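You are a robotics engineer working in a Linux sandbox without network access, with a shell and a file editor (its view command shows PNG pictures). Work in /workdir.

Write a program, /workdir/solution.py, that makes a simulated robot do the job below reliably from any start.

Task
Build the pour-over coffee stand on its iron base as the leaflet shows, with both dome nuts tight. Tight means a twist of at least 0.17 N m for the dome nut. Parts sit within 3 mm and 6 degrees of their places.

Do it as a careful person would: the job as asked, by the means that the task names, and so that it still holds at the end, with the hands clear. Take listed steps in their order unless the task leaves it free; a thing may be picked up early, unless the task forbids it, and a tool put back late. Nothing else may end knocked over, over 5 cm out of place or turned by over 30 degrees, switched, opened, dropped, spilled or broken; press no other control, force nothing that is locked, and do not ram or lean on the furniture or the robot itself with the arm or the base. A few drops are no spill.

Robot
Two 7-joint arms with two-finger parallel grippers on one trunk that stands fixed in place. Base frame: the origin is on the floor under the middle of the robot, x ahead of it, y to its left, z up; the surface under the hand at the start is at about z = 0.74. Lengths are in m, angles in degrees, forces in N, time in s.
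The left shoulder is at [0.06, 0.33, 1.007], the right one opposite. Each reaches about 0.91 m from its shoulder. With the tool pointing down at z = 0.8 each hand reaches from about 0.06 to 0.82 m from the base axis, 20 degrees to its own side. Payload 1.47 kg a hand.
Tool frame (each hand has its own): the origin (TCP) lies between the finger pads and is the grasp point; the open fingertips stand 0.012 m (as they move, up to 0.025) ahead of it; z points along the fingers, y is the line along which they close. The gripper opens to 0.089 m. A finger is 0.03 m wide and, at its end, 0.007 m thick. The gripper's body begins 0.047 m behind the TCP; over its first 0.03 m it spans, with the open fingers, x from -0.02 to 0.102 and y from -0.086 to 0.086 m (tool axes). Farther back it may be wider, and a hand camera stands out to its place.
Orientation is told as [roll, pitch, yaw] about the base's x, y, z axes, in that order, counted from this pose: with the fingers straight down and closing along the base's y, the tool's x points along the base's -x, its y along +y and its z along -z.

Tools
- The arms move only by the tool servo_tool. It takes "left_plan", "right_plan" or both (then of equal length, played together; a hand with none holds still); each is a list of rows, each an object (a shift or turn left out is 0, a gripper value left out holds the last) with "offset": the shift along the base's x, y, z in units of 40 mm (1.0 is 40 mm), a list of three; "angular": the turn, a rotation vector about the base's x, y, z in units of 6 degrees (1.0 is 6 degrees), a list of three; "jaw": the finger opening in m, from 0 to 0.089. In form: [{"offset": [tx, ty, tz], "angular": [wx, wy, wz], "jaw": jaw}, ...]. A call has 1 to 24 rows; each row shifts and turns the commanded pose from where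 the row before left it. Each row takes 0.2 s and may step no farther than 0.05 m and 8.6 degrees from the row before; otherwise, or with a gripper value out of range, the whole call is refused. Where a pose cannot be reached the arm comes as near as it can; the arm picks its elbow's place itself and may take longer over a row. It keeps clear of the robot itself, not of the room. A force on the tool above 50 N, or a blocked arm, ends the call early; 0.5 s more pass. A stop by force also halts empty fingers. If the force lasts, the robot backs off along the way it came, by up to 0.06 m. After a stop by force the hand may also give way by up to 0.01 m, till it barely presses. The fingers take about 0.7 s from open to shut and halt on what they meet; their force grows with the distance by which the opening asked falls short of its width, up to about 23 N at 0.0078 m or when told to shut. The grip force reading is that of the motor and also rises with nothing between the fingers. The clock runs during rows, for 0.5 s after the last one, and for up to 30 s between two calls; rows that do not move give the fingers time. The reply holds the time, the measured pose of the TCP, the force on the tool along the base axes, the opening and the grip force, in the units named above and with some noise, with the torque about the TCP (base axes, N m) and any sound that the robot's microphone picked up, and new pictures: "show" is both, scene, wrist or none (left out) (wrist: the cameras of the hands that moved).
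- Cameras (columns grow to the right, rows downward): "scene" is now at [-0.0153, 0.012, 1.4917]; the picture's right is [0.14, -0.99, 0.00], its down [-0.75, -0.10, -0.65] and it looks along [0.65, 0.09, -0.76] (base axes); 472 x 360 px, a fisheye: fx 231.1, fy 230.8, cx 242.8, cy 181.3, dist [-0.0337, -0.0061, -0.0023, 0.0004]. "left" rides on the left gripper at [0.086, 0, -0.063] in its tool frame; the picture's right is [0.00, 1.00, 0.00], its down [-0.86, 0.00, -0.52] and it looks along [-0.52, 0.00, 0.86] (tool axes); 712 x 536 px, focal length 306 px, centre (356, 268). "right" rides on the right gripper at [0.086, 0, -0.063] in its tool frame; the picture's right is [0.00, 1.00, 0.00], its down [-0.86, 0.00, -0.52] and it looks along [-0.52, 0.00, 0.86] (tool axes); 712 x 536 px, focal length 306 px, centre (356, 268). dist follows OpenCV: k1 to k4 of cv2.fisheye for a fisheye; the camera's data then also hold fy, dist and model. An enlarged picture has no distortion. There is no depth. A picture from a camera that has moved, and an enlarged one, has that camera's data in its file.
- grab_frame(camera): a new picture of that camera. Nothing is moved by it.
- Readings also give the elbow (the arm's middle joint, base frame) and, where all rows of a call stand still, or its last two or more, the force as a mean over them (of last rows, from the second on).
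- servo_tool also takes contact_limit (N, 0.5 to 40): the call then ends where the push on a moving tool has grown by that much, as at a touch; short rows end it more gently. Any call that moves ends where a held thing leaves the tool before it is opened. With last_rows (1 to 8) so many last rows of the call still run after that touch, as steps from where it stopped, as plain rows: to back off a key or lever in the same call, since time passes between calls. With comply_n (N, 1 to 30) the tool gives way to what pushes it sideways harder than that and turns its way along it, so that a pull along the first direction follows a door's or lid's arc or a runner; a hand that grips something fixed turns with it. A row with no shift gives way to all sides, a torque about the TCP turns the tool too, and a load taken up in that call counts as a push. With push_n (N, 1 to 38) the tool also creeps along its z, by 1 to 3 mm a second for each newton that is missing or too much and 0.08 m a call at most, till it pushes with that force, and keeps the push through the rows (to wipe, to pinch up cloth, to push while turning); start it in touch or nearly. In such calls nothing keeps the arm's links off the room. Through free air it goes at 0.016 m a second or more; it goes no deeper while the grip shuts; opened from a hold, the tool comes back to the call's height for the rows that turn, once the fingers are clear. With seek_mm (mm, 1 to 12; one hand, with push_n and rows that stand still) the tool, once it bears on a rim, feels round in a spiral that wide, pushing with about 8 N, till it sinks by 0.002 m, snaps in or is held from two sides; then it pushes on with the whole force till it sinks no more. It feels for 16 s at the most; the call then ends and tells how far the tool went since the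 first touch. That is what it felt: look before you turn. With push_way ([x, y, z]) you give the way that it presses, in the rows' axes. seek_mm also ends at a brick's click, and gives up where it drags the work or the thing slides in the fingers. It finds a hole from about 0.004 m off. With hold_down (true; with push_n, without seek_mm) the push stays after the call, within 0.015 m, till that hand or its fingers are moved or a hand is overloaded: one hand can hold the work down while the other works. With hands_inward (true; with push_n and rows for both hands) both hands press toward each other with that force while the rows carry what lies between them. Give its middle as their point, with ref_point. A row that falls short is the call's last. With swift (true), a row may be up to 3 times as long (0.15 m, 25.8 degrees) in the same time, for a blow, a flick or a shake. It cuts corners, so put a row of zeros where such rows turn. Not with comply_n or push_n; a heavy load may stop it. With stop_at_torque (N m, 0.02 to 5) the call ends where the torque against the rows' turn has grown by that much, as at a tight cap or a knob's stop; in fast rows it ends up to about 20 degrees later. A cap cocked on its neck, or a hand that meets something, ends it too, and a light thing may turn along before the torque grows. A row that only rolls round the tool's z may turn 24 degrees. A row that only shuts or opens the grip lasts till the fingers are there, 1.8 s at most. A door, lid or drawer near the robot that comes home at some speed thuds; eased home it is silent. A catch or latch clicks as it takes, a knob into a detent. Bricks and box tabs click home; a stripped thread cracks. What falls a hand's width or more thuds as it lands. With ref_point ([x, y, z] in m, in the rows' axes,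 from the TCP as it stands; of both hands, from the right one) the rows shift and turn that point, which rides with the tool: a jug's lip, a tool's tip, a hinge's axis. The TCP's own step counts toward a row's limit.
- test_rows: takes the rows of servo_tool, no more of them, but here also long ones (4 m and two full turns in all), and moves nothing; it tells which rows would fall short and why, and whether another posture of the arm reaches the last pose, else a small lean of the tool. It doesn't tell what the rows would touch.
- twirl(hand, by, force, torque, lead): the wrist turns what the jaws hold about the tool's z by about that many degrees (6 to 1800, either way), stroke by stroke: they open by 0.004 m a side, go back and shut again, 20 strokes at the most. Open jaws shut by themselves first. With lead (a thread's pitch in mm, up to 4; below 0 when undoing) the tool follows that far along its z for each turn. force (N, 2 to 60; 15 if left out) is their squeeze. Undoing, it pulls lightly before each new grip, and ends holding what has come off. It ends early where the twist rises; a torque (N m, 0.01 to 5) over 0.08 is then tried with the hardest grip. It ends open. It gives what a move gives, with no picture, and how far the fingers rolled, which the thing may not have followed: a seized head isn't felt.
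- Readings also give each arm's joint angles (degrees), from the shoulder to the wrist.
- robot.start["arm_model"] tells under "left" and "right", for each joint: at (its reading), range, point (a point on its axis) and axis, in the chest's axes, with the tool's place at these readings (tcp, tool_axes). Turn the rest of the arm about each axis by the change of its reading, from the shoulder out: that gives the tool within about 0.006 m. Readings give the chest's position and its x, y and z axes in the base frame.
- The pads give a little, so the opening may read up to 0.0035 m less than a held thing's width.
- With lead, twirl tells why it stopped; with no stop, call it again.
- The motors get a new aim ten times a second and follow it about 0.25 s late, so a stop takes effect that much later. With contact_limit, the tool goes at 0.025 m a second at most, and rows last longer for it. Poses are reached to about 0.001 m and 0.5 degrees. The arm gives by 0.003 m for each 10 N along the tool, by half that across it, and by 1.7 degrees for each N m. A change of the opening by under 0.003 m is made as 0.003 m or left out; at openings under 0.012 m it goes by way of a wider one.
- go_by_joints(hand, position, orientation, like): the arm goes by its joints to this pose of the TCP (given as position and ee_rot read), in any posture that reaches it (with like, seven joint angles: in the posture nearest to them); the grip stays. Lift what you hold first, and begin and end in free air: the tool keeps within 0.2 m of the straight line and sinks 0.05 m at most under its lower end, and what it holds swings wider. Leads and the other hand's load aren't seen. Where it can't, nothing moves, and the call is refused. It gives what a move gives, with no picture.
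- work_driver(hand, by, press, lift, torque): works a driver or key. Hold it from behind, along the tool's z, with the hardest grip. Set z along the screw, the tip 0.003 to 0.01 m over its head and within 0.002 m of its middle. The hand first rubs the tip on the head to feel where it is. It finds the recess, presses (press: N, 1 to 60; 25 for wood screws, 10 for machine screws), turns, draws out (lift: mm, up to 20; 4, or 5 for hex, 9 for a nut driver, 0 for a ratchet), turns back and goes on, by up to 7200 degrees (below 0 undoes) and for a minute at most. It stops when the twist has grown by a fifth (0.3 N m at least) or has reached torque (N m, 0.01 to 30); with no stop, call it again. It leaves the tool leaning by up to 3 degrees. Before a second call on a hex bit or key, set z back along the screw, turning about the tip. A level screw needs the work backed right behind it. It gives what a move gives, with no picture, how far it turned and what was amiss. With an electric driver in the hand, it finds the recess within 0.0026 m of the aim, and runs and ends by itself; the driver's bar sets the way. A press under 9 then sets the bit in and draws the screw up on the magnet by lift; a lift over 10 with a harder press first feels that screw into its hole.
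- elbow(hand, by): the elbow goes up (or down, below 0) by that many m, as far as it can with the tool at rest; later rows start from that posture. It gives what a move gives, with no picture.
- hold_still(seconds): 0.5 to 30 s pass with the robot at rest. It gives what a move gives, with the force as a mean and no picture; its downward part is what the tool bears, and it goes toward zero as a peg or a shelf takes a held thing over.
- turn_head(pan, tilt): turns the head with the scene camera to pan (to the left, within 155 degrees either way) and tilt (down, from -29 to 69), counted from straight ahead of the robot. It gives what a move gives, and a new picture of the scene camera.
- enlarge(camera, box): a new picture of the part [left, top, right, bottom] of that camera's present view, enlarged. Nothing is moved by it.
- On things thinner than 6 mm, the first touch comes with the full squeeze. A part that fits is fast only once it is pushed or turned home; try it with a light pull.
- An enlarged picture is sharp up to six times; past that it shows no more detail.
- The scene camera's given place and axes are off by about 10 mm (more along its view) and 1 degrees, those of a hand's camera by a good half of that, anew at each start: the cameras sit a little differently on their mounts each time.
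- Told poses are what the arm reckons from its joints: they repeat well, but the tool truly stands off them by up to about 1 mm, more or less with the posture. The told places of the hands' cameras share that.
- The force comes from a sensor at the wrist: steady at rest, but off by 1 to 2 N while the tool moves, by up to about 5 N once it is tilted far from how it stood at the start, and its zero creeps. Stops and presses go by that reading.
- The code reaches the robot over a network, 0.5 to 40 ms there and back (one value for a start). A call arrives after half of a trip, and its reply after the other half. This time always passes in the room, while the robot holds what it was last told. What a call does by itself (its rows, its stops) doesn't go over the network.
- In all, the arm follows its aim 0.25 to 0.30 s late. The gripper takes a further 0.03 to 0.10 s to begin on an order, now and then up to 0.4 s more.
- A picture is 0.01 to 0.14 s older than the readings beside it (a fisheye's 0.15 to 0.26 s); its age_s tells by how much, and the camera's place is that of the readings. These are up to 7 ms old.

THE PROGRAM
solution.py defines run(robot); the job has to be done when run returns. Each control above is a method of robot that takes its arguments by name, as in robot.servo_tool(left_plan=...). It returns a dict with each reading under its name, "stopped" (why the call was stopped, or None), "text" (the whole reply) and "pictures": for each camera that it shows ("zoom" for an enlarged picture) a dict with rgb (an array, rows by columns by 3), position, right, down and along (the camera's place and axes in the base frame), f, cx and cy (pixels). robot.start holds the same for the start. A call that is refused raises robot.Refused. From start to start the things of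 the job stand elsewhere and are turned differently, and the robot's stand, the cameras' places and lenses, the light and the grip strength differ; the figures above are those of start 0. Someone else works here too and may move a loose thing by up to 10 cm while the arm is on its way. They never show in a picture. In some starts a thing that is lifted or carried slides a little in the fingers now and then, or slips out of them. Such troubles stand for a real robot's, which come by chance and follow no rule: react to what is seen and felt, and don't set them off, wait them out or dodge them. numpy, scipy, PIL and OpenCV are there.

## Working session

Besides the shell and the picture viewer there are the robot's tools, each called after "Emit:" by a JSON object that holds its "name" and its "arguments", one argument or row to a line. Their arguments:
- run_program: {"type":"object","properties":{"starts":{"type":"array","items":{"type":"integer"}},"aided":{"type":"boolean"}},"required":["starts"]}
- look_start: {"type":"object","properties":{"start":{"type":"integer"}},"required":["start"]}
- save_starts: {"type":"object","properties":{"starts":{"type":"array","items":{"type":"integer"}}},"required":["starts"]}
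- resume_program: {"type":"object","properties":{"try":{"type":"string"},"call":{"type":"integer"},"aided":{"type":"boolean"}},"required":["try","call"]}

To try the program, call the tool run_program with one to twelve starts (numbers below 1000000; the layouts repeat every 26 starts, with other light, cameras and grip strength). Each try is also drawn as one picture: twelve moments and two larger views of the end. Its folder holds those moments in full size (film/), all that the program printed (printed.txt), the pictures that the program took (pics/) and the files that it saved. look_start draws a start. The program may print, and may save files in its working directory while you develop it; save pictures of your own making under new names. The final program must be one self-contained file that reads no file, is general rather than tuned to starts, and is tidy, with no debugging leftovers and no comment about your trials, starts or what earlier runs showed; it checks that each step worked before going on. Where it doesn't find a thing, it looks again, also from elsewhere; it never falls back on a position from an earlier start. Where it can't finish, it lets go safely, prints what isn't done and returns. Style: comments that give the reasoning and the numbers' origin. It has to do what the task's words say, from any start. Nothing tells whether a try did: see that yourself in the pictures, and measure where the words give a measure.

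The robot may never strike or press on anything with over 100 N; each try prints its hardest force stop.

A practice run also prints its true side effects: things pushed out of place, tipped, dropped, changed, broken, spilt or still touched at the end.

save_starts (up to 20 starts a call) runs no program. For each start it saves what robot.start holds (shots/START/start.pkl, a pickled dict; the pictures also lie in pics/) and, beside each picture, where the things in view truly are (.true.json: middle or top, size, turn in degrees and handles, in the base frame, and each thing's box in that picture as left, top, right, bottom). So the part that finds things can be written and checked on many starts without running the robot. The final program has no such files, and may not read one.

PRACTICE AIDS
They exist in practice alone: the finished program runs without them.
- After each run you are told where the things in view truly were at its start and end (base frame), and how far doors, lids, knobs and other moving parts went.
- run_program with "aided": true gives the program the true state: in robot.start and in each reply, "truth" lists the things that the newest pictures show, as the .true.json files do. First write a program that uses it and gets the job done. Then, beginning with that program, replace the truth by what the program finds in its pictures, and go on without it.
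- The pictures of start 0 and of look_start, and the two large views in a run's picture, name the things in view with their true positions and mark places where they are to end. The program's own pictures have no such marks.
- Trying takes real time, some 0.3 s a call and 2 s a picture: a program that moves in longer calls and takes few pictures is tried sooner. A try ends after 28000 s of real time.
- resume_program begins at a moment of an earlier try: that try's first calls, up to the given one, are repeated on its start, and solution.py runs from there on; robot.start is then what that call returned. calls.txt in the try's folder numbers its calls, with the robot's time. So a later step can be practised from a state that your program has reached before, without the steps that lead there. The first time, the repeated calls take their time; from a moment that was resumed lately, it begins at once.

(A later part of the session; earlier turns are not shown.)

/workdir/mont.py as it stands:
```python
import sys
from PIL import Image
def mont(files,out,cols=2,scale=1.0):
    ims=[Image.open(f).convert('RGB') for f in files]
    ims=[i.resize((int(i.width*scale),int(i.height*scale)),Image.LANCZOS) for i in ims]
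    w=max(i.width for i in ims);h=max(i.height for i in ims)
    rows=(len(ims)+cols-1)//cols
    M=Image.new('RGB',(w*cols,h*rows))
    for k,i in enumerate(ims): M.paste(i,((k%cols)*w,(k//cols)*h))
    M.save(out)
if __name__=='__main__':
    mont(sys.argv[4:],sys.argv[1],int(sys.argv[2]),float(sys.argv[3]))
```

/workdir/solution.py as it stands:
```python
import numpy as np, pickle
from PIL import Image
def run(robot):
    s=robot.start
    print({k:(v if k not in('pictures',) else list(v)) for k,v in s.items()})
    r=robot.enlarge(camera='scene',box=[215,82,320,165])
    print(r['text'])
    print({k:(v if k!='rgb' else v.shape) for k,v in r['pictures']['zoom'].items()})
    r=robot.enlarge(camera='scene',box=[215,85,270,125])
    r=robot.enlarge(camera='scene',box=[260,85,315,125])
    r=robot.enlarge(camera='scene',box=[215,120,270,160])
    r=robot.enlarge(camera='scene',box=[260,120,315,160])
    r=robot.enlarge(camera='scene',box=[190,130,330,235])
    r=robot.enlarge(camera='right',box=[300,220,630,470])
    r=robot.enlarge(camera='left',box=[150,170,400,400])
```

View /workdir/tmp/a.png

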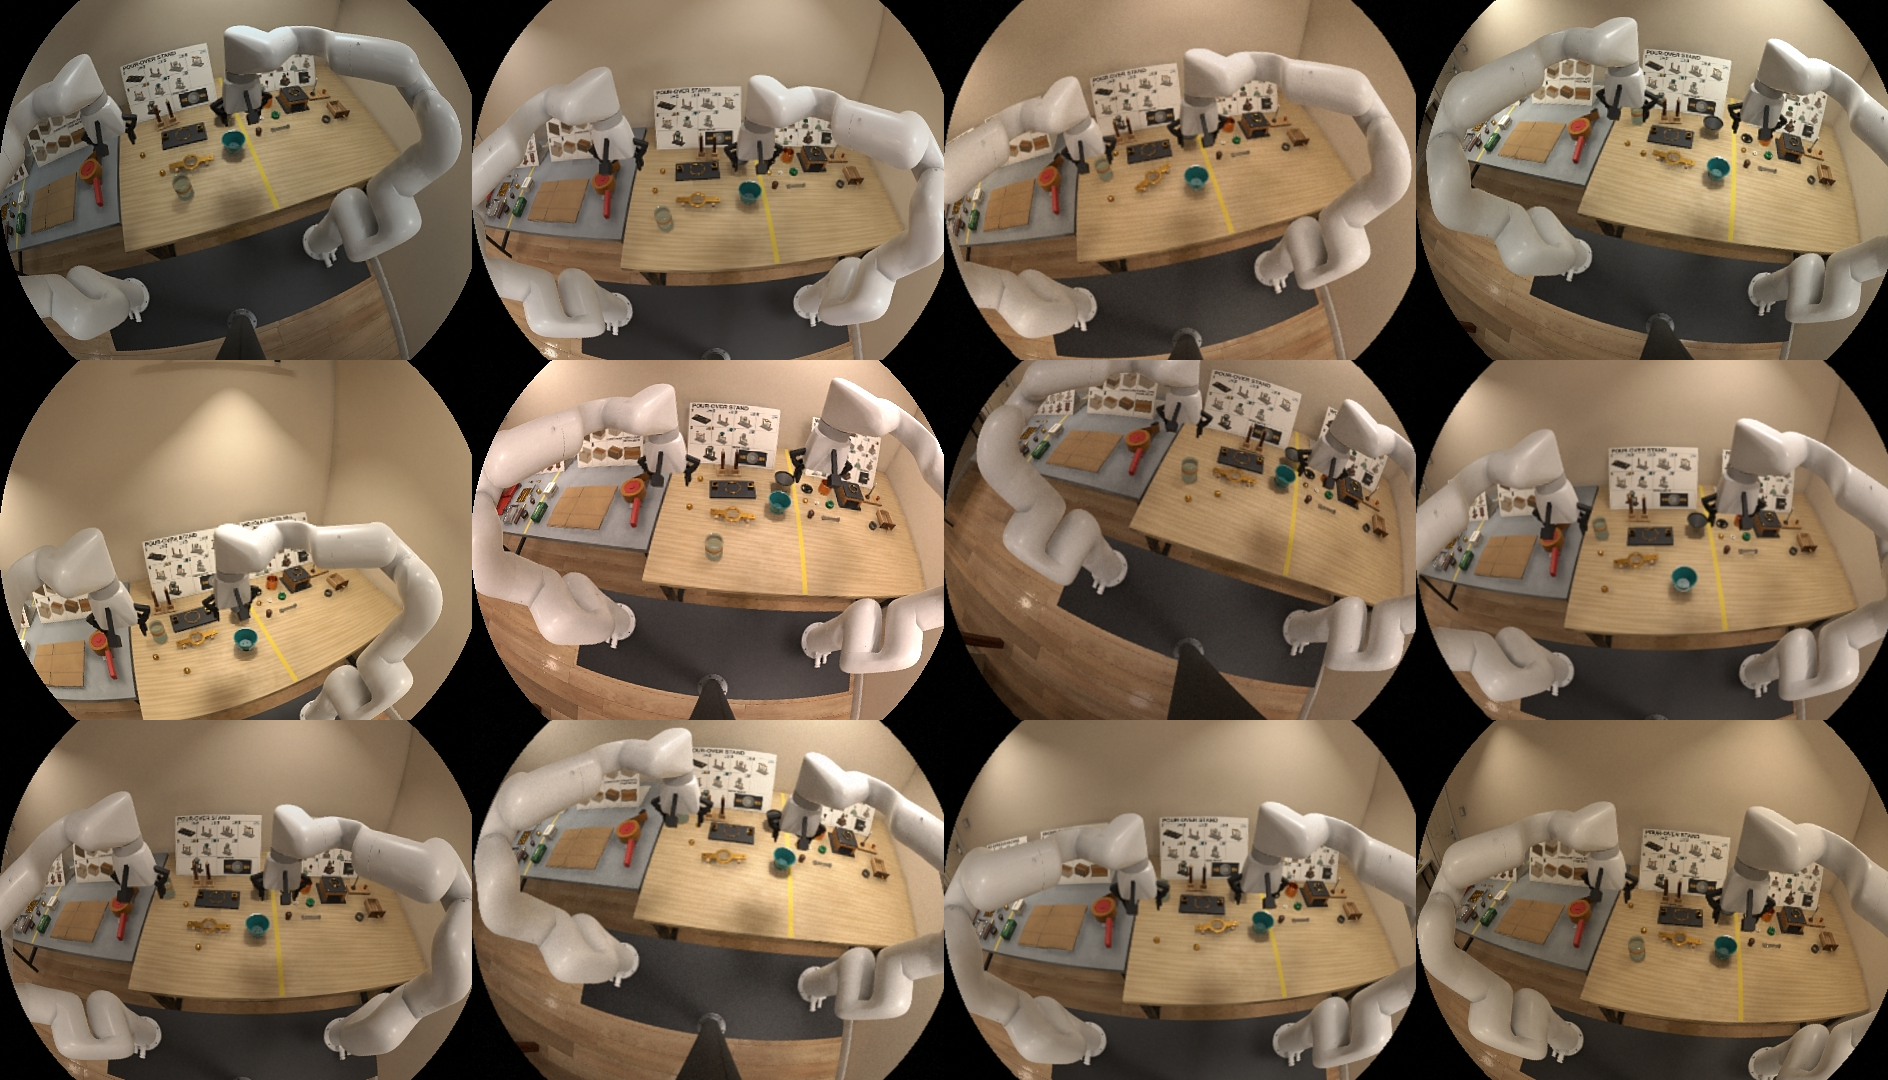

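```bash
cd /workdir
cat > dev0.py <<'E'
import numpy as np, pickle, math
from scipy.spatial.transform import Rotation as Rot
R0=np.diag([-1.,1,-1])
def ori(rpy): return Rot.from_euler('xyz',rpy,degrees=True).as_matrix()@R0
class Rig:
    def __init__(s,robot):
        s.r=robot; s.last=robot.start; s.shots=[]
    def pose(s,h): return np.array(s.last[h+'_position']),ori(s.last[h+'_ee_rot'])
    def rows(s,h,p,R,step=0.04,astep=7.5):
        p0,Ra=s.pose(h)
        d=np.array(p)-p0; w=np.degrees(Rot.from_matrix(R@Ra.T).as_rotvec())
        n=max(1,math.ceil(np.linalg.norm(d)/step),math.ceil(np.linalg.norm(w)/astep))
        return [dict(offset=list(d/n/0.04),angular=list(w/n/6)) for _ in range(n)]
    def move(s,h,p,R,jaw=None,**kw):
        rows=s.rows(h,p,R)
        if jaw is not None: rows[0]['jaw']=jaw
        for i in range(0,len(rows),24):
            s.last=s.r.servo_tool(**{h+'_plan':rows[i:i+24]},**kw)
        q,Q=s.pose(h)
        print('move',h,np.round(p,4),'err mm',np.round((q-p)*1e3,1),'deg',np.round(np.degrees(Rot.from_matrix(Q@R.T).as_rotvec()),2),s.last['stopped'],s.last[h+'_joint angles'],'t',s.last['time'])
    def shot(s,h,box=None):
        if box is None: r=s.r.grab_frame(camera=h); pic=r['pictures'][h]
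        else: r=s.r.enlarge(camera=h,box=[int(b) for b in box]); pic=r['pictures']['zoom']
        d=dict(pic); d['hand']=h; d['box']=box
        if h!='scene': d['pose']=s.pose(h)
        s.shots.append(d); return d
    def save(s): pickle.dump(s.shots,open('shots.pkl','wb'))
def proj(pic,P):
    d=np.atleast_2d(P)-pic['position']; z=d@pic['along']
    return np.c_[pic['cx']+pic['f']*(d@pic['right'])/z, pic['cy']+pic['f']*(d@pic['down'])/z]
E
cat dev0.py > solution.py; cat >> solution.py <<'E'
def run(robot):
    g=Rig(robot)
    def zoom(h,pic,P,w):
        u=proj(pic,np.array(P))[0]
        return g.shot(h,[u[0]-w/2,u[1]-w*0.375,u[0]+w/2,u[1]+w*0.375])
    r=robot.grab_frame(camera='left'); print(r.keys()); print(r['text'])
    g.move('right',[0.40,-0.3,1.04],ori([0,0,0]))
    g.move('left',[0.60,0.08,0.95],ori([0,0,0]))
    print(g.last['text'])
    p=g.shot('left')
    g.move('left',[0.60,0.08,0.95],ori([0,0,0]))
    for yaw in (90,-90):
        print(yaw,robot.test_rows(left_plan=[dict(angular=[0,0,yaw/6])])['text'])
    print(robot.test_rows(left_plan=[dict(offset=[0.01/0.04,0,0])]*20)['text'])
    g.move('left',[0.66,0.12,0.90],ori([0,0,0]))
    p=g.shot('left')
    zoom('left',p,[0.67,0.117,0.778],120)
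    zoom('left',p,[0.694,0.175,0.75],120)
    zoom('left',p,[0.772,0.073,0.87],120)
    g.move('left',[0.54,0.12,0.85],ori([0,0,0]))
    p=g.shot('left')
    zoom('left',p,[0.554,0.169,0.762],120)
    zoom('left',p,[0.554,0.095,0.762],240)
    g.move('left',[0.56,0.12,0.93],ori([0,0,0]))
    g.move('left',[0.60,0.08,0.90],ori([0,-45,0]))
    p=g.shot('left')
    zoom('left',p,[0.772,0.073,0.87],120)
    g.save()
E
```

```text
(no output)
```

Emit:
{"name": "run_program", "arguments": {
  "starts": [0],
  "aided": true
}}

```text
start 0: the program ran to its end; ended at 13 s after 21 calls; force stops 0; side effects: none; picture: runs/003_start0/film.png
truly, at the start (base frame, m): iron stand base middle [0.67, 0.043, 0.759], turned -90.0 degrees; walnut post middle [0.772, 0.073, 0.814], turned -86.0 degrees; walnut post middle [0.776, 0.013, 0.814], turned -86.0 degrees; glass beaker middle [0.444, 0.188, 0.786], turned -141.0 degrees; brass bridge middle [0.554, 0.095, 0.758], turned -89.0 degrees; teal dripper middle [0.614, -0.131, 0.773], turned 18.0 degrees; mesh filter middle [0.739, -0.156, 0.772], turned -85.0 degrees; dome nut middle [0.717, 0.225, 0.75], turned 173.0 degrees; dome nut middle [0.694, 0.175, 0.75], turned -122.0 degrees; crank grip middle [0.565, -0.288, 0.758], turned -90.0 degrees; bridge rest middle [0.554, 0.095, 0.747], turned -89.0 degrees; crank nut middle [0.645, -0.278, 0.749], turned -90.0 degrees; red tape gun middle [0.569, 0.454, 0.769], turned 10.0 degrees; mill crank middle [0.565, -0.391, 0.751], turned -90.0 degrees; crank spacer middle [0.645, -0.335, 0.744], turned -90.0 degrees; spoked bearing ring middle [0.725, -0.298, 0.75], turned -90.0 degrees
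truly, at the end (base frame, m): iron stand base middle [0.67, 0.043, 0.759], turned -90.0 degrees; walnut post middle [0.772, 0.073, 0.814], turned -86.0 degrees; walnut post middle [0.776, 0.013, 0.814], turned -86.0 degrees; glass beaker middle [0.444, 0.188, 0.786], turned -141.0 degrees; brass bridge middle [0.554, 0.095, 0.758], turned -89.0 degrees; teal dripper middle [0.614, -0.131, 0.773], turned 18.0 degrees; mesh filter middle [0.739, -0.156, 0.772], turned -85.0 degrees; dome nut middle [0.717, 0.225, 0.75], turned 173.0 degrees; dome nut middle [0.694, 0.175, 0.75], turned -122.0 degrees; bridge rest middle [0.554, 0.095, 0.747], turned -89.0 degrees; post holder middle [0.774, 0.043, 0.756], turned -86.0 degrees; crank grip middle [0.565, -0.288, 0.758], turned -90.0 degrees; leaflet middle [0.924, 0.035, 0.873], turned -90.0 degrees; mill crank middle [0.565, -0.391, 0.751], turned -90.0 degrees; crank nut middle [0.645, -0.278, 0.749], turned -90.0 degrees; crank spacer middle [0.645, -0.335, 0.744], turned -90.0 degrees
dict_keys(['stopped', 'text', 'taken', 'truth', 'pictures'])
taken
move right [ 0.4  -0.3   1.04] err mm [0.9 0.1 0.3] deg [ 0.  -0.1  0. ] None [66.7, -42.5, -44.7, 128.6, -28.5, 85.1, -146.8] t 2.5
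move left [0.6  0.08 0.95] err mm [-0.2  1.1  0.9] deg [ 0.  -0.1  0. ] None [36.5, 25.6, -14.9, 86.4, 6.9, 68.8, -159.4] t 5.2
time: 5.2
left_position: [0.5998, 0.0811, 0.9509]
left_ee_rot: [0.0, -0.1, 0.0]
left_ft_force: [-0.1, -0.2, -0.2]
left_ft_torque: [0.01, -0.03, 0.0]
left_grip_width: 0.0888
left_grip_force: 0.1
left_joint angles: [36.5, 25.6, -14.9, 86.4, 6.9, 68.8, -159.4]
left_elbow: [0.2069, 0.238, 1.2488]
right_position: [0.4008, -0.2995, 1.0404]
right_ee_rot: [0.0, -0.1, 0.0]
right_ft_force: [0.1, 0.1, -0.3]
right_ft_torque: [-0.01, 0.03, 0.0]
right_grip_width: 0.0888
right_grip_force: 0.0
right_joint angles: [66.8, -42.4, -44.7, 128.6, -28.5, 85.1, -146.7]
right_elbow: [0.0269, -0.501, 1.249]
left joints allow a turn about the tool's z of: [20.0, -360.0]
chest position: [0.0, 0.0, 1.007]
chest axes: [[1.0, 0.0, 0.0], [0.0, 1.0, 0.0], [0.0, 0.0, 1.0]]
head pan, tilt: [7.9, 49.3]
move left [0.6  0.08 0.95] err mm [ 0.1 -1.  -1.2] deg [0. 0. 0.] None [36.6, 25.9, -14.8, 86.3, 6.9, 68.6, -159.3] t 6.8
90 every row is in reach
-90 left hand would fall short: row 1 (row 1: joint 7 at its end (1 is at the shoulder); short by 0.0 m and 33.0 degrees; another posture of the arm reaches the last pose)
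left hand would fall short: row 12, 13, 14, 15, 16, 17, 18, 19, 20 (row 12: the arm is stretched; short by 0.01 m and 0.0 degrees; no clear posture reaches the last pose from here)
move left [0.66 0.12 0.9 ] err mm [ 0.5 -0.1  0.4] deg [-0.1  0.  -0.1] None [29.1, 36.9, -14.0, 77.3, 9.2, 66.9, -165.9] t 8.0
move left [0.54 0.12 0.85] err mm [-0.7  0.6 -0.2] deg [-0.1 -0.2 -0. ] None [37.7, 18.7, -15.0, 114.1, 6.4, 47.8, -160.9] t 9.5
move left [0.56 0.12 0.93] err mm [ 0.1 -0.3 -0.2] deg [0.  0.1 0. ] None [36.1, 16.2, -14.8, 103.3, 4.6, 61.3, -160.4] t 10.8
move left [0.6  0.08 0.9 ] err mm [0.3 0.5 0.3] deg [-0.07  0.3   0.03] None [68.9, 19.5, -48.0, 123.9, -66.9, 5.2, -87.0] t 12.7
```

```bash
cd /workdir; ls runs/003_start0 runs/003_start0/pics; cat runs/003_start0/calls.txt | cut -c1-150 | head -30; cd runs/003_start0/pics; f=($(ls *.png | grep -v ^000)); cd /workdir; python3 mont.py tmp/a.png 2 1 $(for i in 2 3 4 5; do echo runs/003_start0/pics/${f[$i]}; done); python3 mont.py tmp/b.png 2 1 $(for i in 7 8 9 10; do echo runs/003_start0/pics/${f[$i]}; done)
```

```text
runs/003_start0:
calls.txt
film
film.png
pics
printed.txt
shots.pkl
solution.py

runs/003_start0/pics:
000_left.json
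000_left.png
000_right.json
000_right.png
000_scene.json
000_scene.png
001_left.json
001_left.png
005_left.json
005_left.png
011_left.json
011_left.png
012_zoom.json
012_zoom.png
013_zoom.json
013_zoom.png
014_zoom.json
014_zoom.png
016_left.json
016_left.png
017_zoom.json
017_zoom.png
018_zoom.json
018_zoom.png
022_left.json
022_left.png
023_zoom.json
023_zoom.png
1 0.1 s grab_frame
2 2.5 s servo_tool
3 5.2 s servo_tool
4 5.2 s grab_frame
5 6.8 s servo_tool
6 6.8 s test_rows
7 6.9 s test_rows
8 6.9 s test_rows
9 8.0 s servo_tool
10 8.0 s grab_frame
11 8.1 s enlarge
12 8.1 s enlarge
13 8.1 s enlarge
14 9.5 s servo_tool
15 9.5 s grab_frame
16 9.6 s enlarge
17 9.6 s enlarge
18 10.8 s servo_tool
19 12.7 s servo_tool
20 12.7 s grab_frame
21 12.8 s enlarge
```

View /workdir/tmp/a.png

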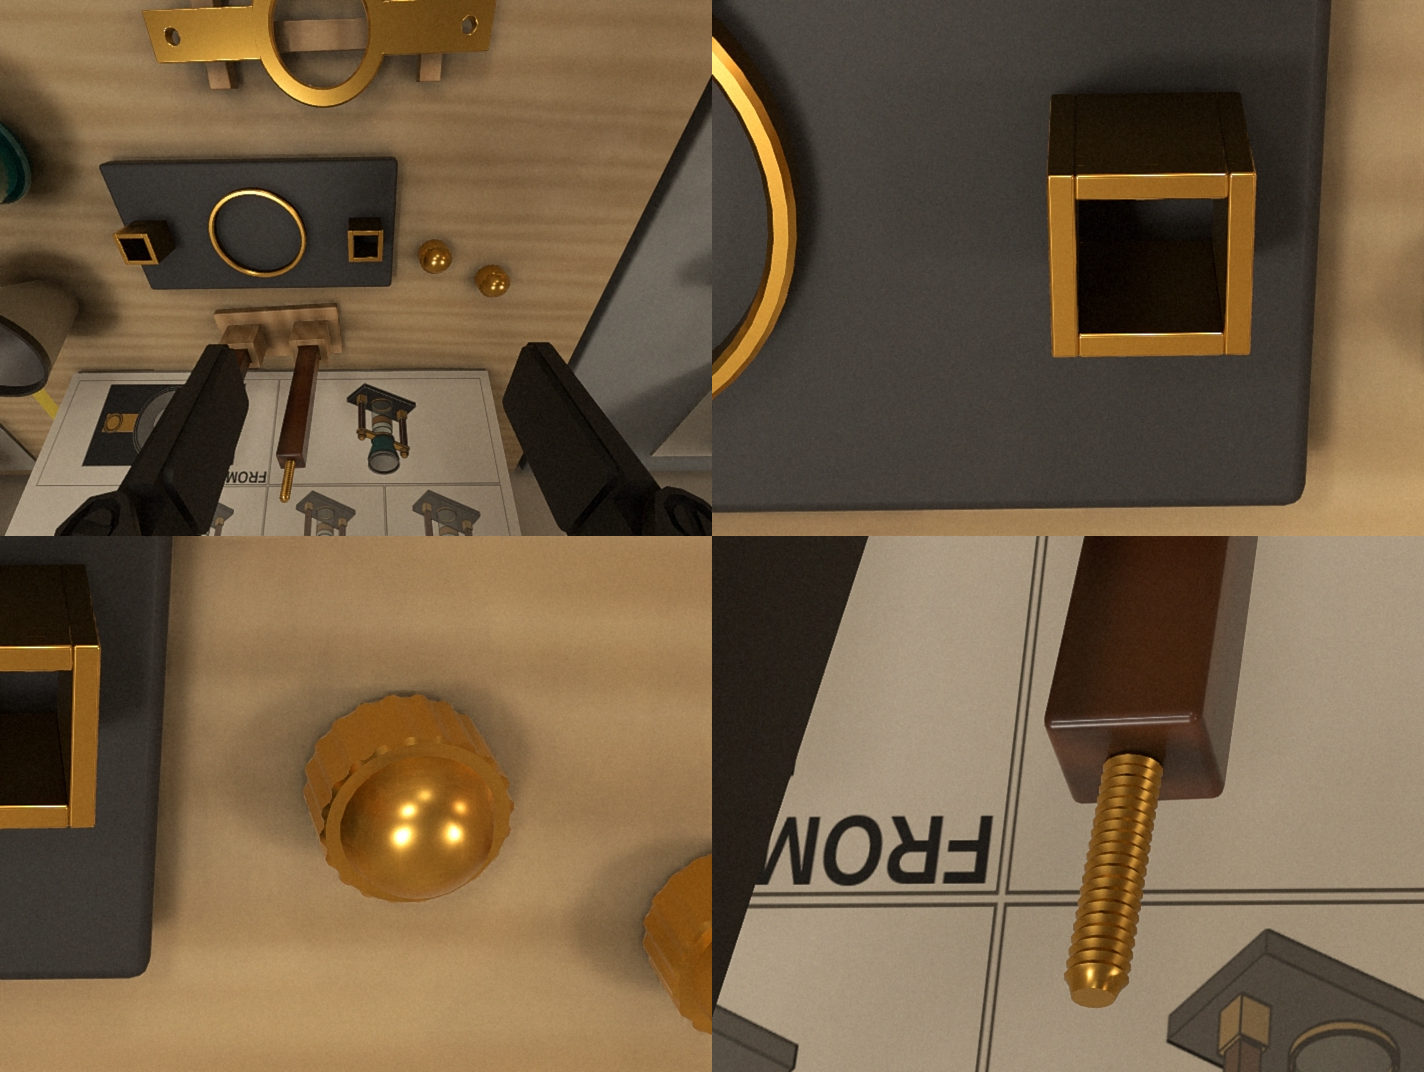

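View /workdir/tmp/b.png

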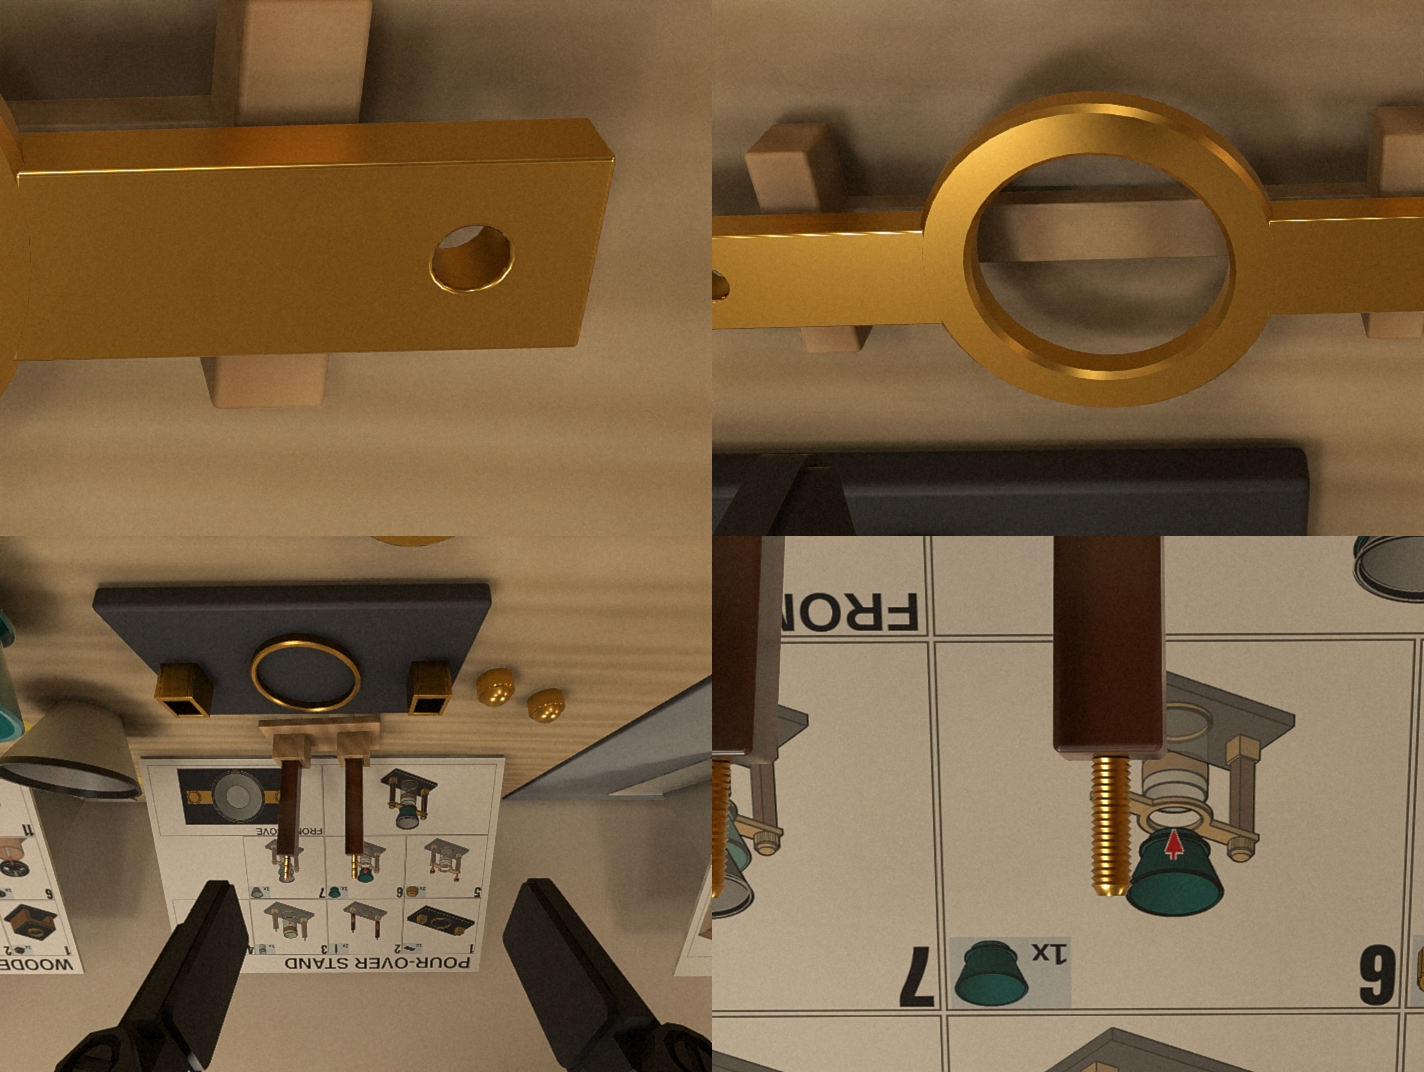

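```bash
cd /workdir
cat > dev0.py <<'E'
import numpy as np, pickle, math
from scipy.spatial.transform import Rotation as Rot
R0=np.diag([-1.,1,-1])
def ori(rpy): return Rot.from_euler('xyz',rpy,degrees=True).as_matrix()@R0
def tool(yaw,tilt=0,way=0):
    a=np.radians(way); ax=np.array([np.sin(a),-np.cos(a),0])
    return Rot.from_rotvec(ax*np.radians(tilt)).as_matrix()@Rot.from_euler('z',yaw,degrees=True).as_matrix()@R0
class Rig:
    def __init__(s,robot):
        s.r=robot; s.last=robot.start; s.shots=[]
    def pose(s,h): return np.array(s.last[h+'_position']),ori(s.last[h+'_ee_rot'])
    def rows(s,h,p,R,step=0.04,astep=7.5):
        p0,Ra=s.pose(h)
        d=np.array(p)-p0; w=np.degrees(Rot.from_matrix(R@Ra.T).as_rotvec())
        n=max(1,math.ceil(np.linalg.norm(d)/step),math.ceil(np.linalg.norm(w)/astep))
        return [dict(offset=list(d/n/0.04),angular=list(w/n/6)) for _ in range(n)]
    def move(s,h,p,R,jaw=None,still=3,**kw):
        rows=s.rows(h,p,R)+[dict(offset=[0,0,0]) for _ in range(still)]
        if jaw is not None: rows[0]['jaw']=jaw
        for i in range(0,len(rows),24):
            s.last=s.r.servo_tool(**{h+'_plan':rows[i:i+24]},**kw)
        q,Q=s.pose(h)
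        print('move',h,np.round(p,4),'err mm',np.round((q-p)*1e3,1),'deg',np.round(np.degrees(Rot.from_matrix(Q@R.T).as_rotvec()),2),s.last['stopped'],s.last[h+'_joint angles'],'t',s.last['time'])
    def shot(s,h,box=None):
        if box is None: r=s.r.grab_frame(camera=h); pic=r['pictures'][h]
        else: r=s.r.enlarge(camera=h,box=[int(b) for b in box]); pic=r['pictures']['zoom']
        d=dict(pic); d['hand']=h; d['box']=box
        if h!='scene': d['pose']=s.pose(h); d['jaw']=s.last[h+'_grip_width']; d['q']=s.last[h+'_joint angles']
        s.shots.append(d); return d
    def save(s): pickle.dump(s.shots,open('shots.pkl','wb'))
def proj(pic,P):
    d=np.atleast_2d(P)-pic['position']; z=d@pic['along']
    return np.c_[pic['cx']+pic['f']*(d@pic['right'])/z, pic['cy']+pic['f']*(d@pic['down'])/z]
E
cat dev0.py > solution.py; cat >> solution.py <<'E'
def run(robot):
    g=Rig(robot)
    import sys
    so=sys.stdout; sys.stdout=open('log.txt','w')
    for h,o,sg in (('left','right',1),('right','left',-1)):
        g.move(o,[0.30,-0.38*sg,1.06],tool(0) if o=='right' else tool(180))
        for p,yaw,tilt in [([0.56,0.10,1.02],0,0),([0.64,0.18,0.96],0,0),([0.60,0.02,0.96],0,0),([0.62,0.10,0.94],0,30),([0.62,0.10,0.96],45,0),([0.62,0.06,0.96],90,0),
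                           ([0.62,0.06,0.96],135,0),([0.62,0.06,0.96],180,0),([0.66,0.06,0.96],180,30),([0.74,0.0,0.96],180,30),([0.74,0.15,0.96],180,30),([0.76,0.07,0.96],180,55)]:
            g.move(h,[p[0],p[1]*sg,p[2]],tool(yaw*sg,tilt))
            g.shot(h)
        g.move(h,[0.35,0.1*sg,0.95],tool(180*sg,0))
        g.shot(h); g.shot(h,[0,300,300,536]); g.shot(h,[412,300,712,536])
        for j in (0.06,0.03,0.0):
            g.move(h,[0.35,0.1*sg,0.95],tool(180*sg,0),jaw=j,still=6)
            g.shot(h)
        g.shot(h,[276,280,436,400])
        g.move(h,[0.35,0.1*sg,1.05],tool(180*sg,0),jaw=0.089)
    g.save(); sys.stdout.close(); sys.stdout=so
E
```

```text
(no output)
```

Emit:
{"name": "run_program", "arguments": {
  "starts": [0,1,2]
}}

```text
start 0: the program ran to its end; ended at 82 s after 74 calls; force stops 0; side effects: none; picture: runs/004_start0/film.png
truly, at the start (base frame, m): iron stand base middle [0.67, 0.043, 0.759], turned -90.0 degrees; walnut post middle [0.772, 0.073, 0.814], turned -86.0 degrees; walnut post middle [0.776, 0.013, 0.814], turned -86.0 degrees; glass beaker middle [0.444, 0.188, 0.786], turned -141.0 degrees; brass bridge middle [0.554, 0.095, 0.758], turned -89.0 degrees; teal dripper middle [0.614, -0.131, 0.773], turned 18.0 degrees; mesh filter middle [0.739, -0.156, 0.772], turned -85.0 degrees; dome nut middle [0.717, 0.225, 0.75], turned 173.0 degrees; dome nut middle [0.694, 0.175, 0.75], turned -122.0 degrees; crank grip middle [0.565, -0.288, 0.758], turned -90.0 degrees; bridge rest middle [0.554, 0.095, 0.747], turned -89.0 degrees; crank nut middle [0.645, -0.278, 0.749], turned -90.0 degrees; red tape gun middle [0.569, 0.454, 0.769], turned 10.0 degrees; mill crank middle [0.565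, -0.391, 0.751], turned -90.0 degrees; crank spacer middle [0.645, -0.335, 0.744], turned -90.0 degrees; spoked bearing ring middle [0.725, -0.298, 0.75], turned -90.0 degrees
truly, at the end (base frame, m): iron stand base middle [0.67, 0.043, 0.759], turned -90.0 degrees; walnut post middle [0.772, 0.073, 0.814], turned -86.0 degrees; walnut post middle [0.776, 0.013, 0.814], turned -86.0 degrees; glass beaker middle [0.444, 0.188, 0.786], turned -141.0 degrees; brass bridge middle [0.554, 0.095, 0.758], turned -89.0 degrees; teal dripper middle [0.614, -0.131, 0.773], turned 18.0 degrees; crank grip middle [0.565, -0.288, 0.758], turned -90.0 degrees; bridge rest middle [0.554, 0.095, 0.747], turned -89.0 degrees; red tape gun middle [0.569, 0.454, 0.769], turned 10.0 degrees; brown carton back bottom flap middle [0.436, 0.67, 0.751], turned to 0.0 degrees (shut 90.0, open 0.0)
truly, parts that move: brown carton back bottom flap turns from 90 (shut) to 0 (open) degrees: 0 at the start, 0 to 0 on the way, 0 at the end

start 1: the program ran to its end; ended at 82 s after 74 calls; force stops 0; side effects: none; picture: runs/004_start1/film.png
truly, at the start (base frame, m): iron stand base middle [0.655, 0.019, 0.759], turned -92.0 degrees; walnut post middle [0.763, 0.113, 0.814], turned -83.0 degrees; walnut post middle [0.771, 0.053, 0.814], turned -83.0 degrees; glass beaker middle [0.381, 0.058, 0.786], turned 95.0 degrees; brass bridge middle [0.5, 0.012, 0.758], turned -94.0 degrees; teal dripper middle [0.518, -0.166, 0.773], turned 23.0 degrees; mesh filter middle [0.699, -0.179, 0.772], turned -160.0 degrees; dome nut middle [0.613, 0.211, 0.75], turned 82.0 degrees; dome nut middle [0.494, 0.133, 0.75], turned -4.0 degrees; crank grip middle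 [0.565, -0.288, 0.758], turned -90.0 degrees; bridge rest middle [0.5, 0.012, 0.747], turned -94.0 degrees; crank nut middle [0.645, -0.278, 0.749], turned -90.0 degrees; mill crank middle [0.565, -0.391, 0.751], turned -90.0 degrees; crank spacer middle [0.645, -0.335, 0.744], turned -90.0 degrees; grind setting ring middle [0.645, -0.4, 0.75], turned -90.0 degrees; spoked bearing ring middle [0.725, -0.298, 0.75], turned -90.0 degrees
truly, at the end (base frame, m): iron stand base middle [0.655, 0.019, 0.759], turned -92.0 degrees; walnut post middle [0.763, 0.113, 0.814], turned -83.0 degrees; walnut post middle [0.771, 0.053, 0.814], turned -83.0 degrees; glass beaker middle [0.381, 0.058, 0.786], turned 95.0 degrees; brass bridge middle [0.5, 0.012, 0.758], turned -94.0 degrees; teal dripper middle [0.518, -0.166, 0.773], turned 23.0 degrees; dome nut middle [0.494, 0.133, 0.75], turned -4.0 degrees; bridge rest middle [0.5, 0.012, 0.747], turned -94.0 degrees; red tape gun middle [0.569, 0.454, 0.769], turned 10.0 degrees; brown carton back bottom flap middle [0.436, 0.67, 0.751], turned to 0.0 degrees (shut 90.0, open 0.0)
truly, parts that move: brown carton back bottom flap turns from 90 (shut) to 0 (open) degrees: 0 at the start, 0 to 0 on the way, 0 at the end

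start 2: the program ran to its end; ended at 83 s after 74 calls; force stops 0; side effects: none; picture: runs/004_start2/film.png
truly, at the start (base frame, m): iron stand base middle [0.67, 0.042, 0.759], turned -88.0 degrees; walnut post middle [0.773, 0.021, 0.814], turned -95.0 degrees; walnut post middle [0.768, -0.039, 0.814], turned -95.0 degrees; glass beaker middle [0.402, 0.164, 0.786], turned -125.0 degrees; brass bridge middle [0.505, 0.039, 0.758], turned -92.0 degrees; teal dripper middle [0.508, -0.164, 0.773], turned 64.0 degrees; mesh filter middle [0.692, -0.145, 0.772], turned -97.0 degrees; dome nut middle [0.565, 0.223, 0.75], turned 71.0 degrees; dome nut middle [0.676, 0.2, 0.75], turned -177.0 degrees; crank grip middle [0.565, -0.288, 0.758], turned -90.0 degrees; bridge rest middle [0.505, 0.039, 0.747], turned -92.0 degrees; crank nut middle [0.645, -0.278, 0.749], turned -90.0 degrees; mill crank middle [0.565, -0.391, 0.751], turned -90.0 degrees; crank spacer middle [0.645, -0.335, 0.744], turned -90.0 degrees; spoked bearing ring middle [0.725, -0.298, 0.75], turned -90.0 degrees; grind setting ring middle [0.645, -0.4, 0.75], turned -90.0 degrees
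truly, at the end (base frame, m): iron stand base middle [0.67, 0.042, 0.759], turned -88.0 degrees; walnut post middle [0.773, 0.021, 0.814], turned -95.0 degrees; glass beaker middle [0.402, 0.164, 0.786], turned -125.0 degrees; brass bridge middle [0.505, 0.039, 0.758], turned -92.0 degrees; teal dripper middle [0.508, -0.164, 0.773], turned 64.0 degrees; bridge rest middle [0.505, 0.039, 0.747], turned -92.0 degrees; red tape gun middle [0.569, 0.454, 0.769], turned 10.0 degrees; brown carton back bottom flap middle [0.436, 0.67, 0.751], turned to 0.0 degrees (shut 90.0, open 0.0)
truly, parts that move: brown carton back bottom flap turns from 90 (shut) to 0 (open) degrees: 0 at the start, 0 to 0 on the way, 0 at the end
```

```bash
cd /workdir; ls runs; cat runs/*4_start0/log.txt | cut -c1-170
```

```text
001_start0
003_start0
004_start0
004_start1
004_start2
move right [ 0.3  -0.38  1.06] err mm [ 0.3 -0.5 -0.1] deg [ 0.  -0.1  0. ] None [54.4, -65.4, -34.3, 136.4, -31.7, 102.4, -149.1] t 2.6
move left [0.56 0.1  1.02] err mm [ 0.  -0.3 -0.1] deg [ 0.  -0.1  0. ] None [38.4, 14.8, -16.0, 90.3, 4.2, 75.4, -158.1] t 4.8
move left [0.64 0.18 0.96] err mm [-0.1  0.5  0.4] deg [0. 0. 0.] None [27.8, 26.5, -17.4, 83.9, 8.1, 70.8, -170.4] t 6.8
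move left [0.6  0.02 0.96] err mm [ 0.  -0.2 -0.6] deg [0. 0. 0.] None [39.6, 31.7, -13.8, 75.6, 7.5, 73.5, -154.3] t 9.0
move left [0.62 0.1  0.94] err mm [-0.1 -0.3  0.5] deg [-0.17  0.3   0.2 ] None [46.6, 13.1, -23.3, 117.2, -16.8, 24.5, -141.0] t 11.0
move left [0.62 0.1  0.96] err mm [ 0.3  0.2 -0.9] deg [ 0.35 -0.07 -0.2 ] None [39.8, 29.0, -23.2, 81.3, 11.2, 72.0, -119.5] t 13.8
move left [0.62 0.06 0.96] err mm [-0.1  0.7  0.3] deg [ 0.1 -0.1 -0.3] None [46.4, 33.8, -29.8, 75.6, 16.5, 74.7, -73.7] t 16.4
move left [0.62 0.06 0.96] err mm [ 0.6 -0.4  0.1] deg [0.  0.  0.1] None [51.4, 36.1, -37.8, 75.0, 21.8, 76.1, -31.1] t 19.0
move left [0.62 0.06 0.96] err mm [-0.5  0.   0.3] deg [-0.1 -0.1 -0.1] None [56.4, 38.5, -46.2, 75.1, 27.4, 77.4, 10.8] t 21.4
move left [0.66 0.06 0.96] err mm [ 0.  -0.1 -0.4] deg [0.09 0.1  0.35] None [74.3, 31.7, -54.9, 102.2, 20.5, 32.4, 15.5] t 23.4
move left [0.74 0.   0.96] err mm [ 0.   0.4 -0.4] deg [-0.09 -0.2  -0.05] None [57.0, 49.1, -45.1, 70.2, 24.8, 44.5, 17.8] t 25.1
move left [0.74 0.15 0.96] err mm [ 0.  -0.4  0.6] deg [-0.09 -0.2  -0.05] None [52.8, 36.1, -45.4, 91.4, 27.3, 34.1, 1.0] t 27.1
move left [0.76 0.07 0.96] err mm [ 0.1  0.6 -1. ] deg [-0.   0.1  0. ] None [64.1, 46.6, -48.6, 96.9, 32.2, 1.1, 9.1] t 29.1
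move left [0.35 0.1  0.95] err mm [-0.4 -0.4  0.9] deg [ 0.1  0.2 -0.1] None [154.6, 34.4, -124.0, 136.3, 30.3, 68.0, 12.7] t 32.5
move left [0.35 0.1  0.95] err mm [0.5 0.7 0.2] deg [ 0.1  0.2 -0.1] None [154.4, 34.3, -124.0, 136.4, 30.3, 67.8, 12.6] t 34.6
move left [0.35 0.1  0.95] err mm [-0.5 -0.5  0.1] deg [-0.3 -0.3  0.4] None [154.9, 35.0, -124.3, 136.9, 31.1, 67.4, 12.7] t 36.6
move left [0.35 0.1  0.95] err mm [0.4 0.  0.2] deg [ 0.2 -0.3 -0.1] None [154.5, 34.7, -123.8, 136.6, 30.5, 67.5, 12.6] t 38.6
move left [0.35 0.1  1.05] err mm [-0.7  0.4  0. ] deg [ 0.   0.3 -0.3] None [154.9, 35.9, -132.1, 122.9, 26.0, 84.0, 13.5] t 40.4
move left [0.3  0.38 1.06] err mm [0.  0.1 0.2] deg [-0.1  0.1  0.1] None [135.4, 50.8, -159.9, 138.7, 15.5, 90.4, -31.4] t 43.2
move right [ 0.56 -0.1   1.02] err mm [ 0.2  0.  -0.4] deg [-0.2  0.  -0.1] None [75.5, 26.8, -64.8, 89.2, 24.3, 79.7, -171.3] t 46.3
move right [ 0.64 -0.18  0.96] err mm [-0.9  0.1  0.5] deg [ 0.2 -0.  -0.1] None [39.2, 29.0, -32.7, 83.6, 16.2, 72.1, -175.1] t 48.3
move right [ 0.6  -0.02  0.96] err mm [ 0.8 -0.2  0.2] deg [0.2 0.  0.1] None [49.4, 34.0, -28.5, 75.0, 16.2, 74.9, -159.3] t 50.5
move right [ 0.62 -0.1   0.94] err mm [ 0.1 -0.4 -0.2] deg [-0.35 -0.    0.1 ] None [63.0, 15.6, -40.3, 117.7, -7.6, 23.4, -147.8] t 52.7
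move right [ 0.62 -0.1   0.96] err mm [-0.4 -0.2  0. ] deg [ 0.07 -0.07  0.1 ] None [49.6, 31.7, -37.3, 81.3, 19.4, 73.4, -124.1] t 55.5
move right [ 0.62 -0.06  0.96] err mm [ 0.7 -0.2  0.4] deg [ 0.   0.  -0.4] None [54.6, 37.8, -43.4, 74.8, 25.6, 77.1, -77.8] t 58.1
move right [ 0.62 -0.06  0.96] err mm [ 0.1 -0.3 -0.4] deg [ 0.07 -0.07  0.2 ] None [59.7, 41.3, -52.7, 74.6, 32.3, 79.1, -36.8] t 60.5
move right [ 0.62 -0.06  0.96] err mm [ 0.1 -0.8  0.2] deg [ 0.1 -0.  -0.1] None [62.8, 44.6, -59.6, 74.2, 37.8, 81.4, 5.8] t 63.1
move right [ 0.66 -0.06  0.96] err mm [-0.5  0.9  0.2] deg [-0.   0.1  0.1] None [83.1, 42.1, -68.7, 100.6, 40.8, 38.1, 2.8] t 65.3
move right [ 0.74 -0.    0.96] err mm [ 0.3 -0.6 -0.2] deg [0. 0. 0.] None [62.8, 55.9, -59.0, 68.4, 40.7, 49.4, 10.9] t 67.1
move right [ 0.74 -0.15  0.96] err mm [ 0.  -0.2 -0.3] deg [-0.09  0.   -0.05] None [62.1, 44.9, -60.9, 89.5, 45.5, 40.5, -8.8] t 69.1
move right [ 0.76 -0.07  0.96] err mm [-0.4  0.6  0.3] deg [ 0.17 -0.2   0.15] None [68.7, 51.8, -54.4, 93.8, 55.5, 5.0, -8.3] t 71.1
move right [ 0.35 -0.1   0.95] err mm [ 0.7 -0.9  0.5] deg [-0.2  0.3  0.2] None [146.1, 42.1, -119.0, 135.3, 37.7, 72.9, 6.0] t 74.5
move right [ 0.35 -0.1   0.95] err mm [-0.4 -0.1 -0.4] deg [-0.2 -0.2 -0.3] None [146.5, 42.7, -119.1, 135.8, 38.2, 72.5, 6.4] t 76.5
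move right [ 0.35 -0.1   0.95] err mm [ 0.7 -0.1  0.3] deg [ 0.3 -0.2  0.2] None [146.6, 42.4, -119.4, 135.8, 38.3, 72.5, 5.7] t 78.5
move right [ 0.35 -0.1   0.95] err mm [-0.3 -0.2 -0.4] deg [-0.2  0.2 -0.2] None [146.1, 42.4, -118.9, 135.4, 38.0, 72.9, 6.5] t 80.5
move right [ 0.35 -0.1   1.05] err mm [0.2 0.6 0.5] deg [-0.1 -0.   0.1] None [146.7, 41.9, -128.3, 122.1, 31.6, 87.4, 8.3] t 82.4
```

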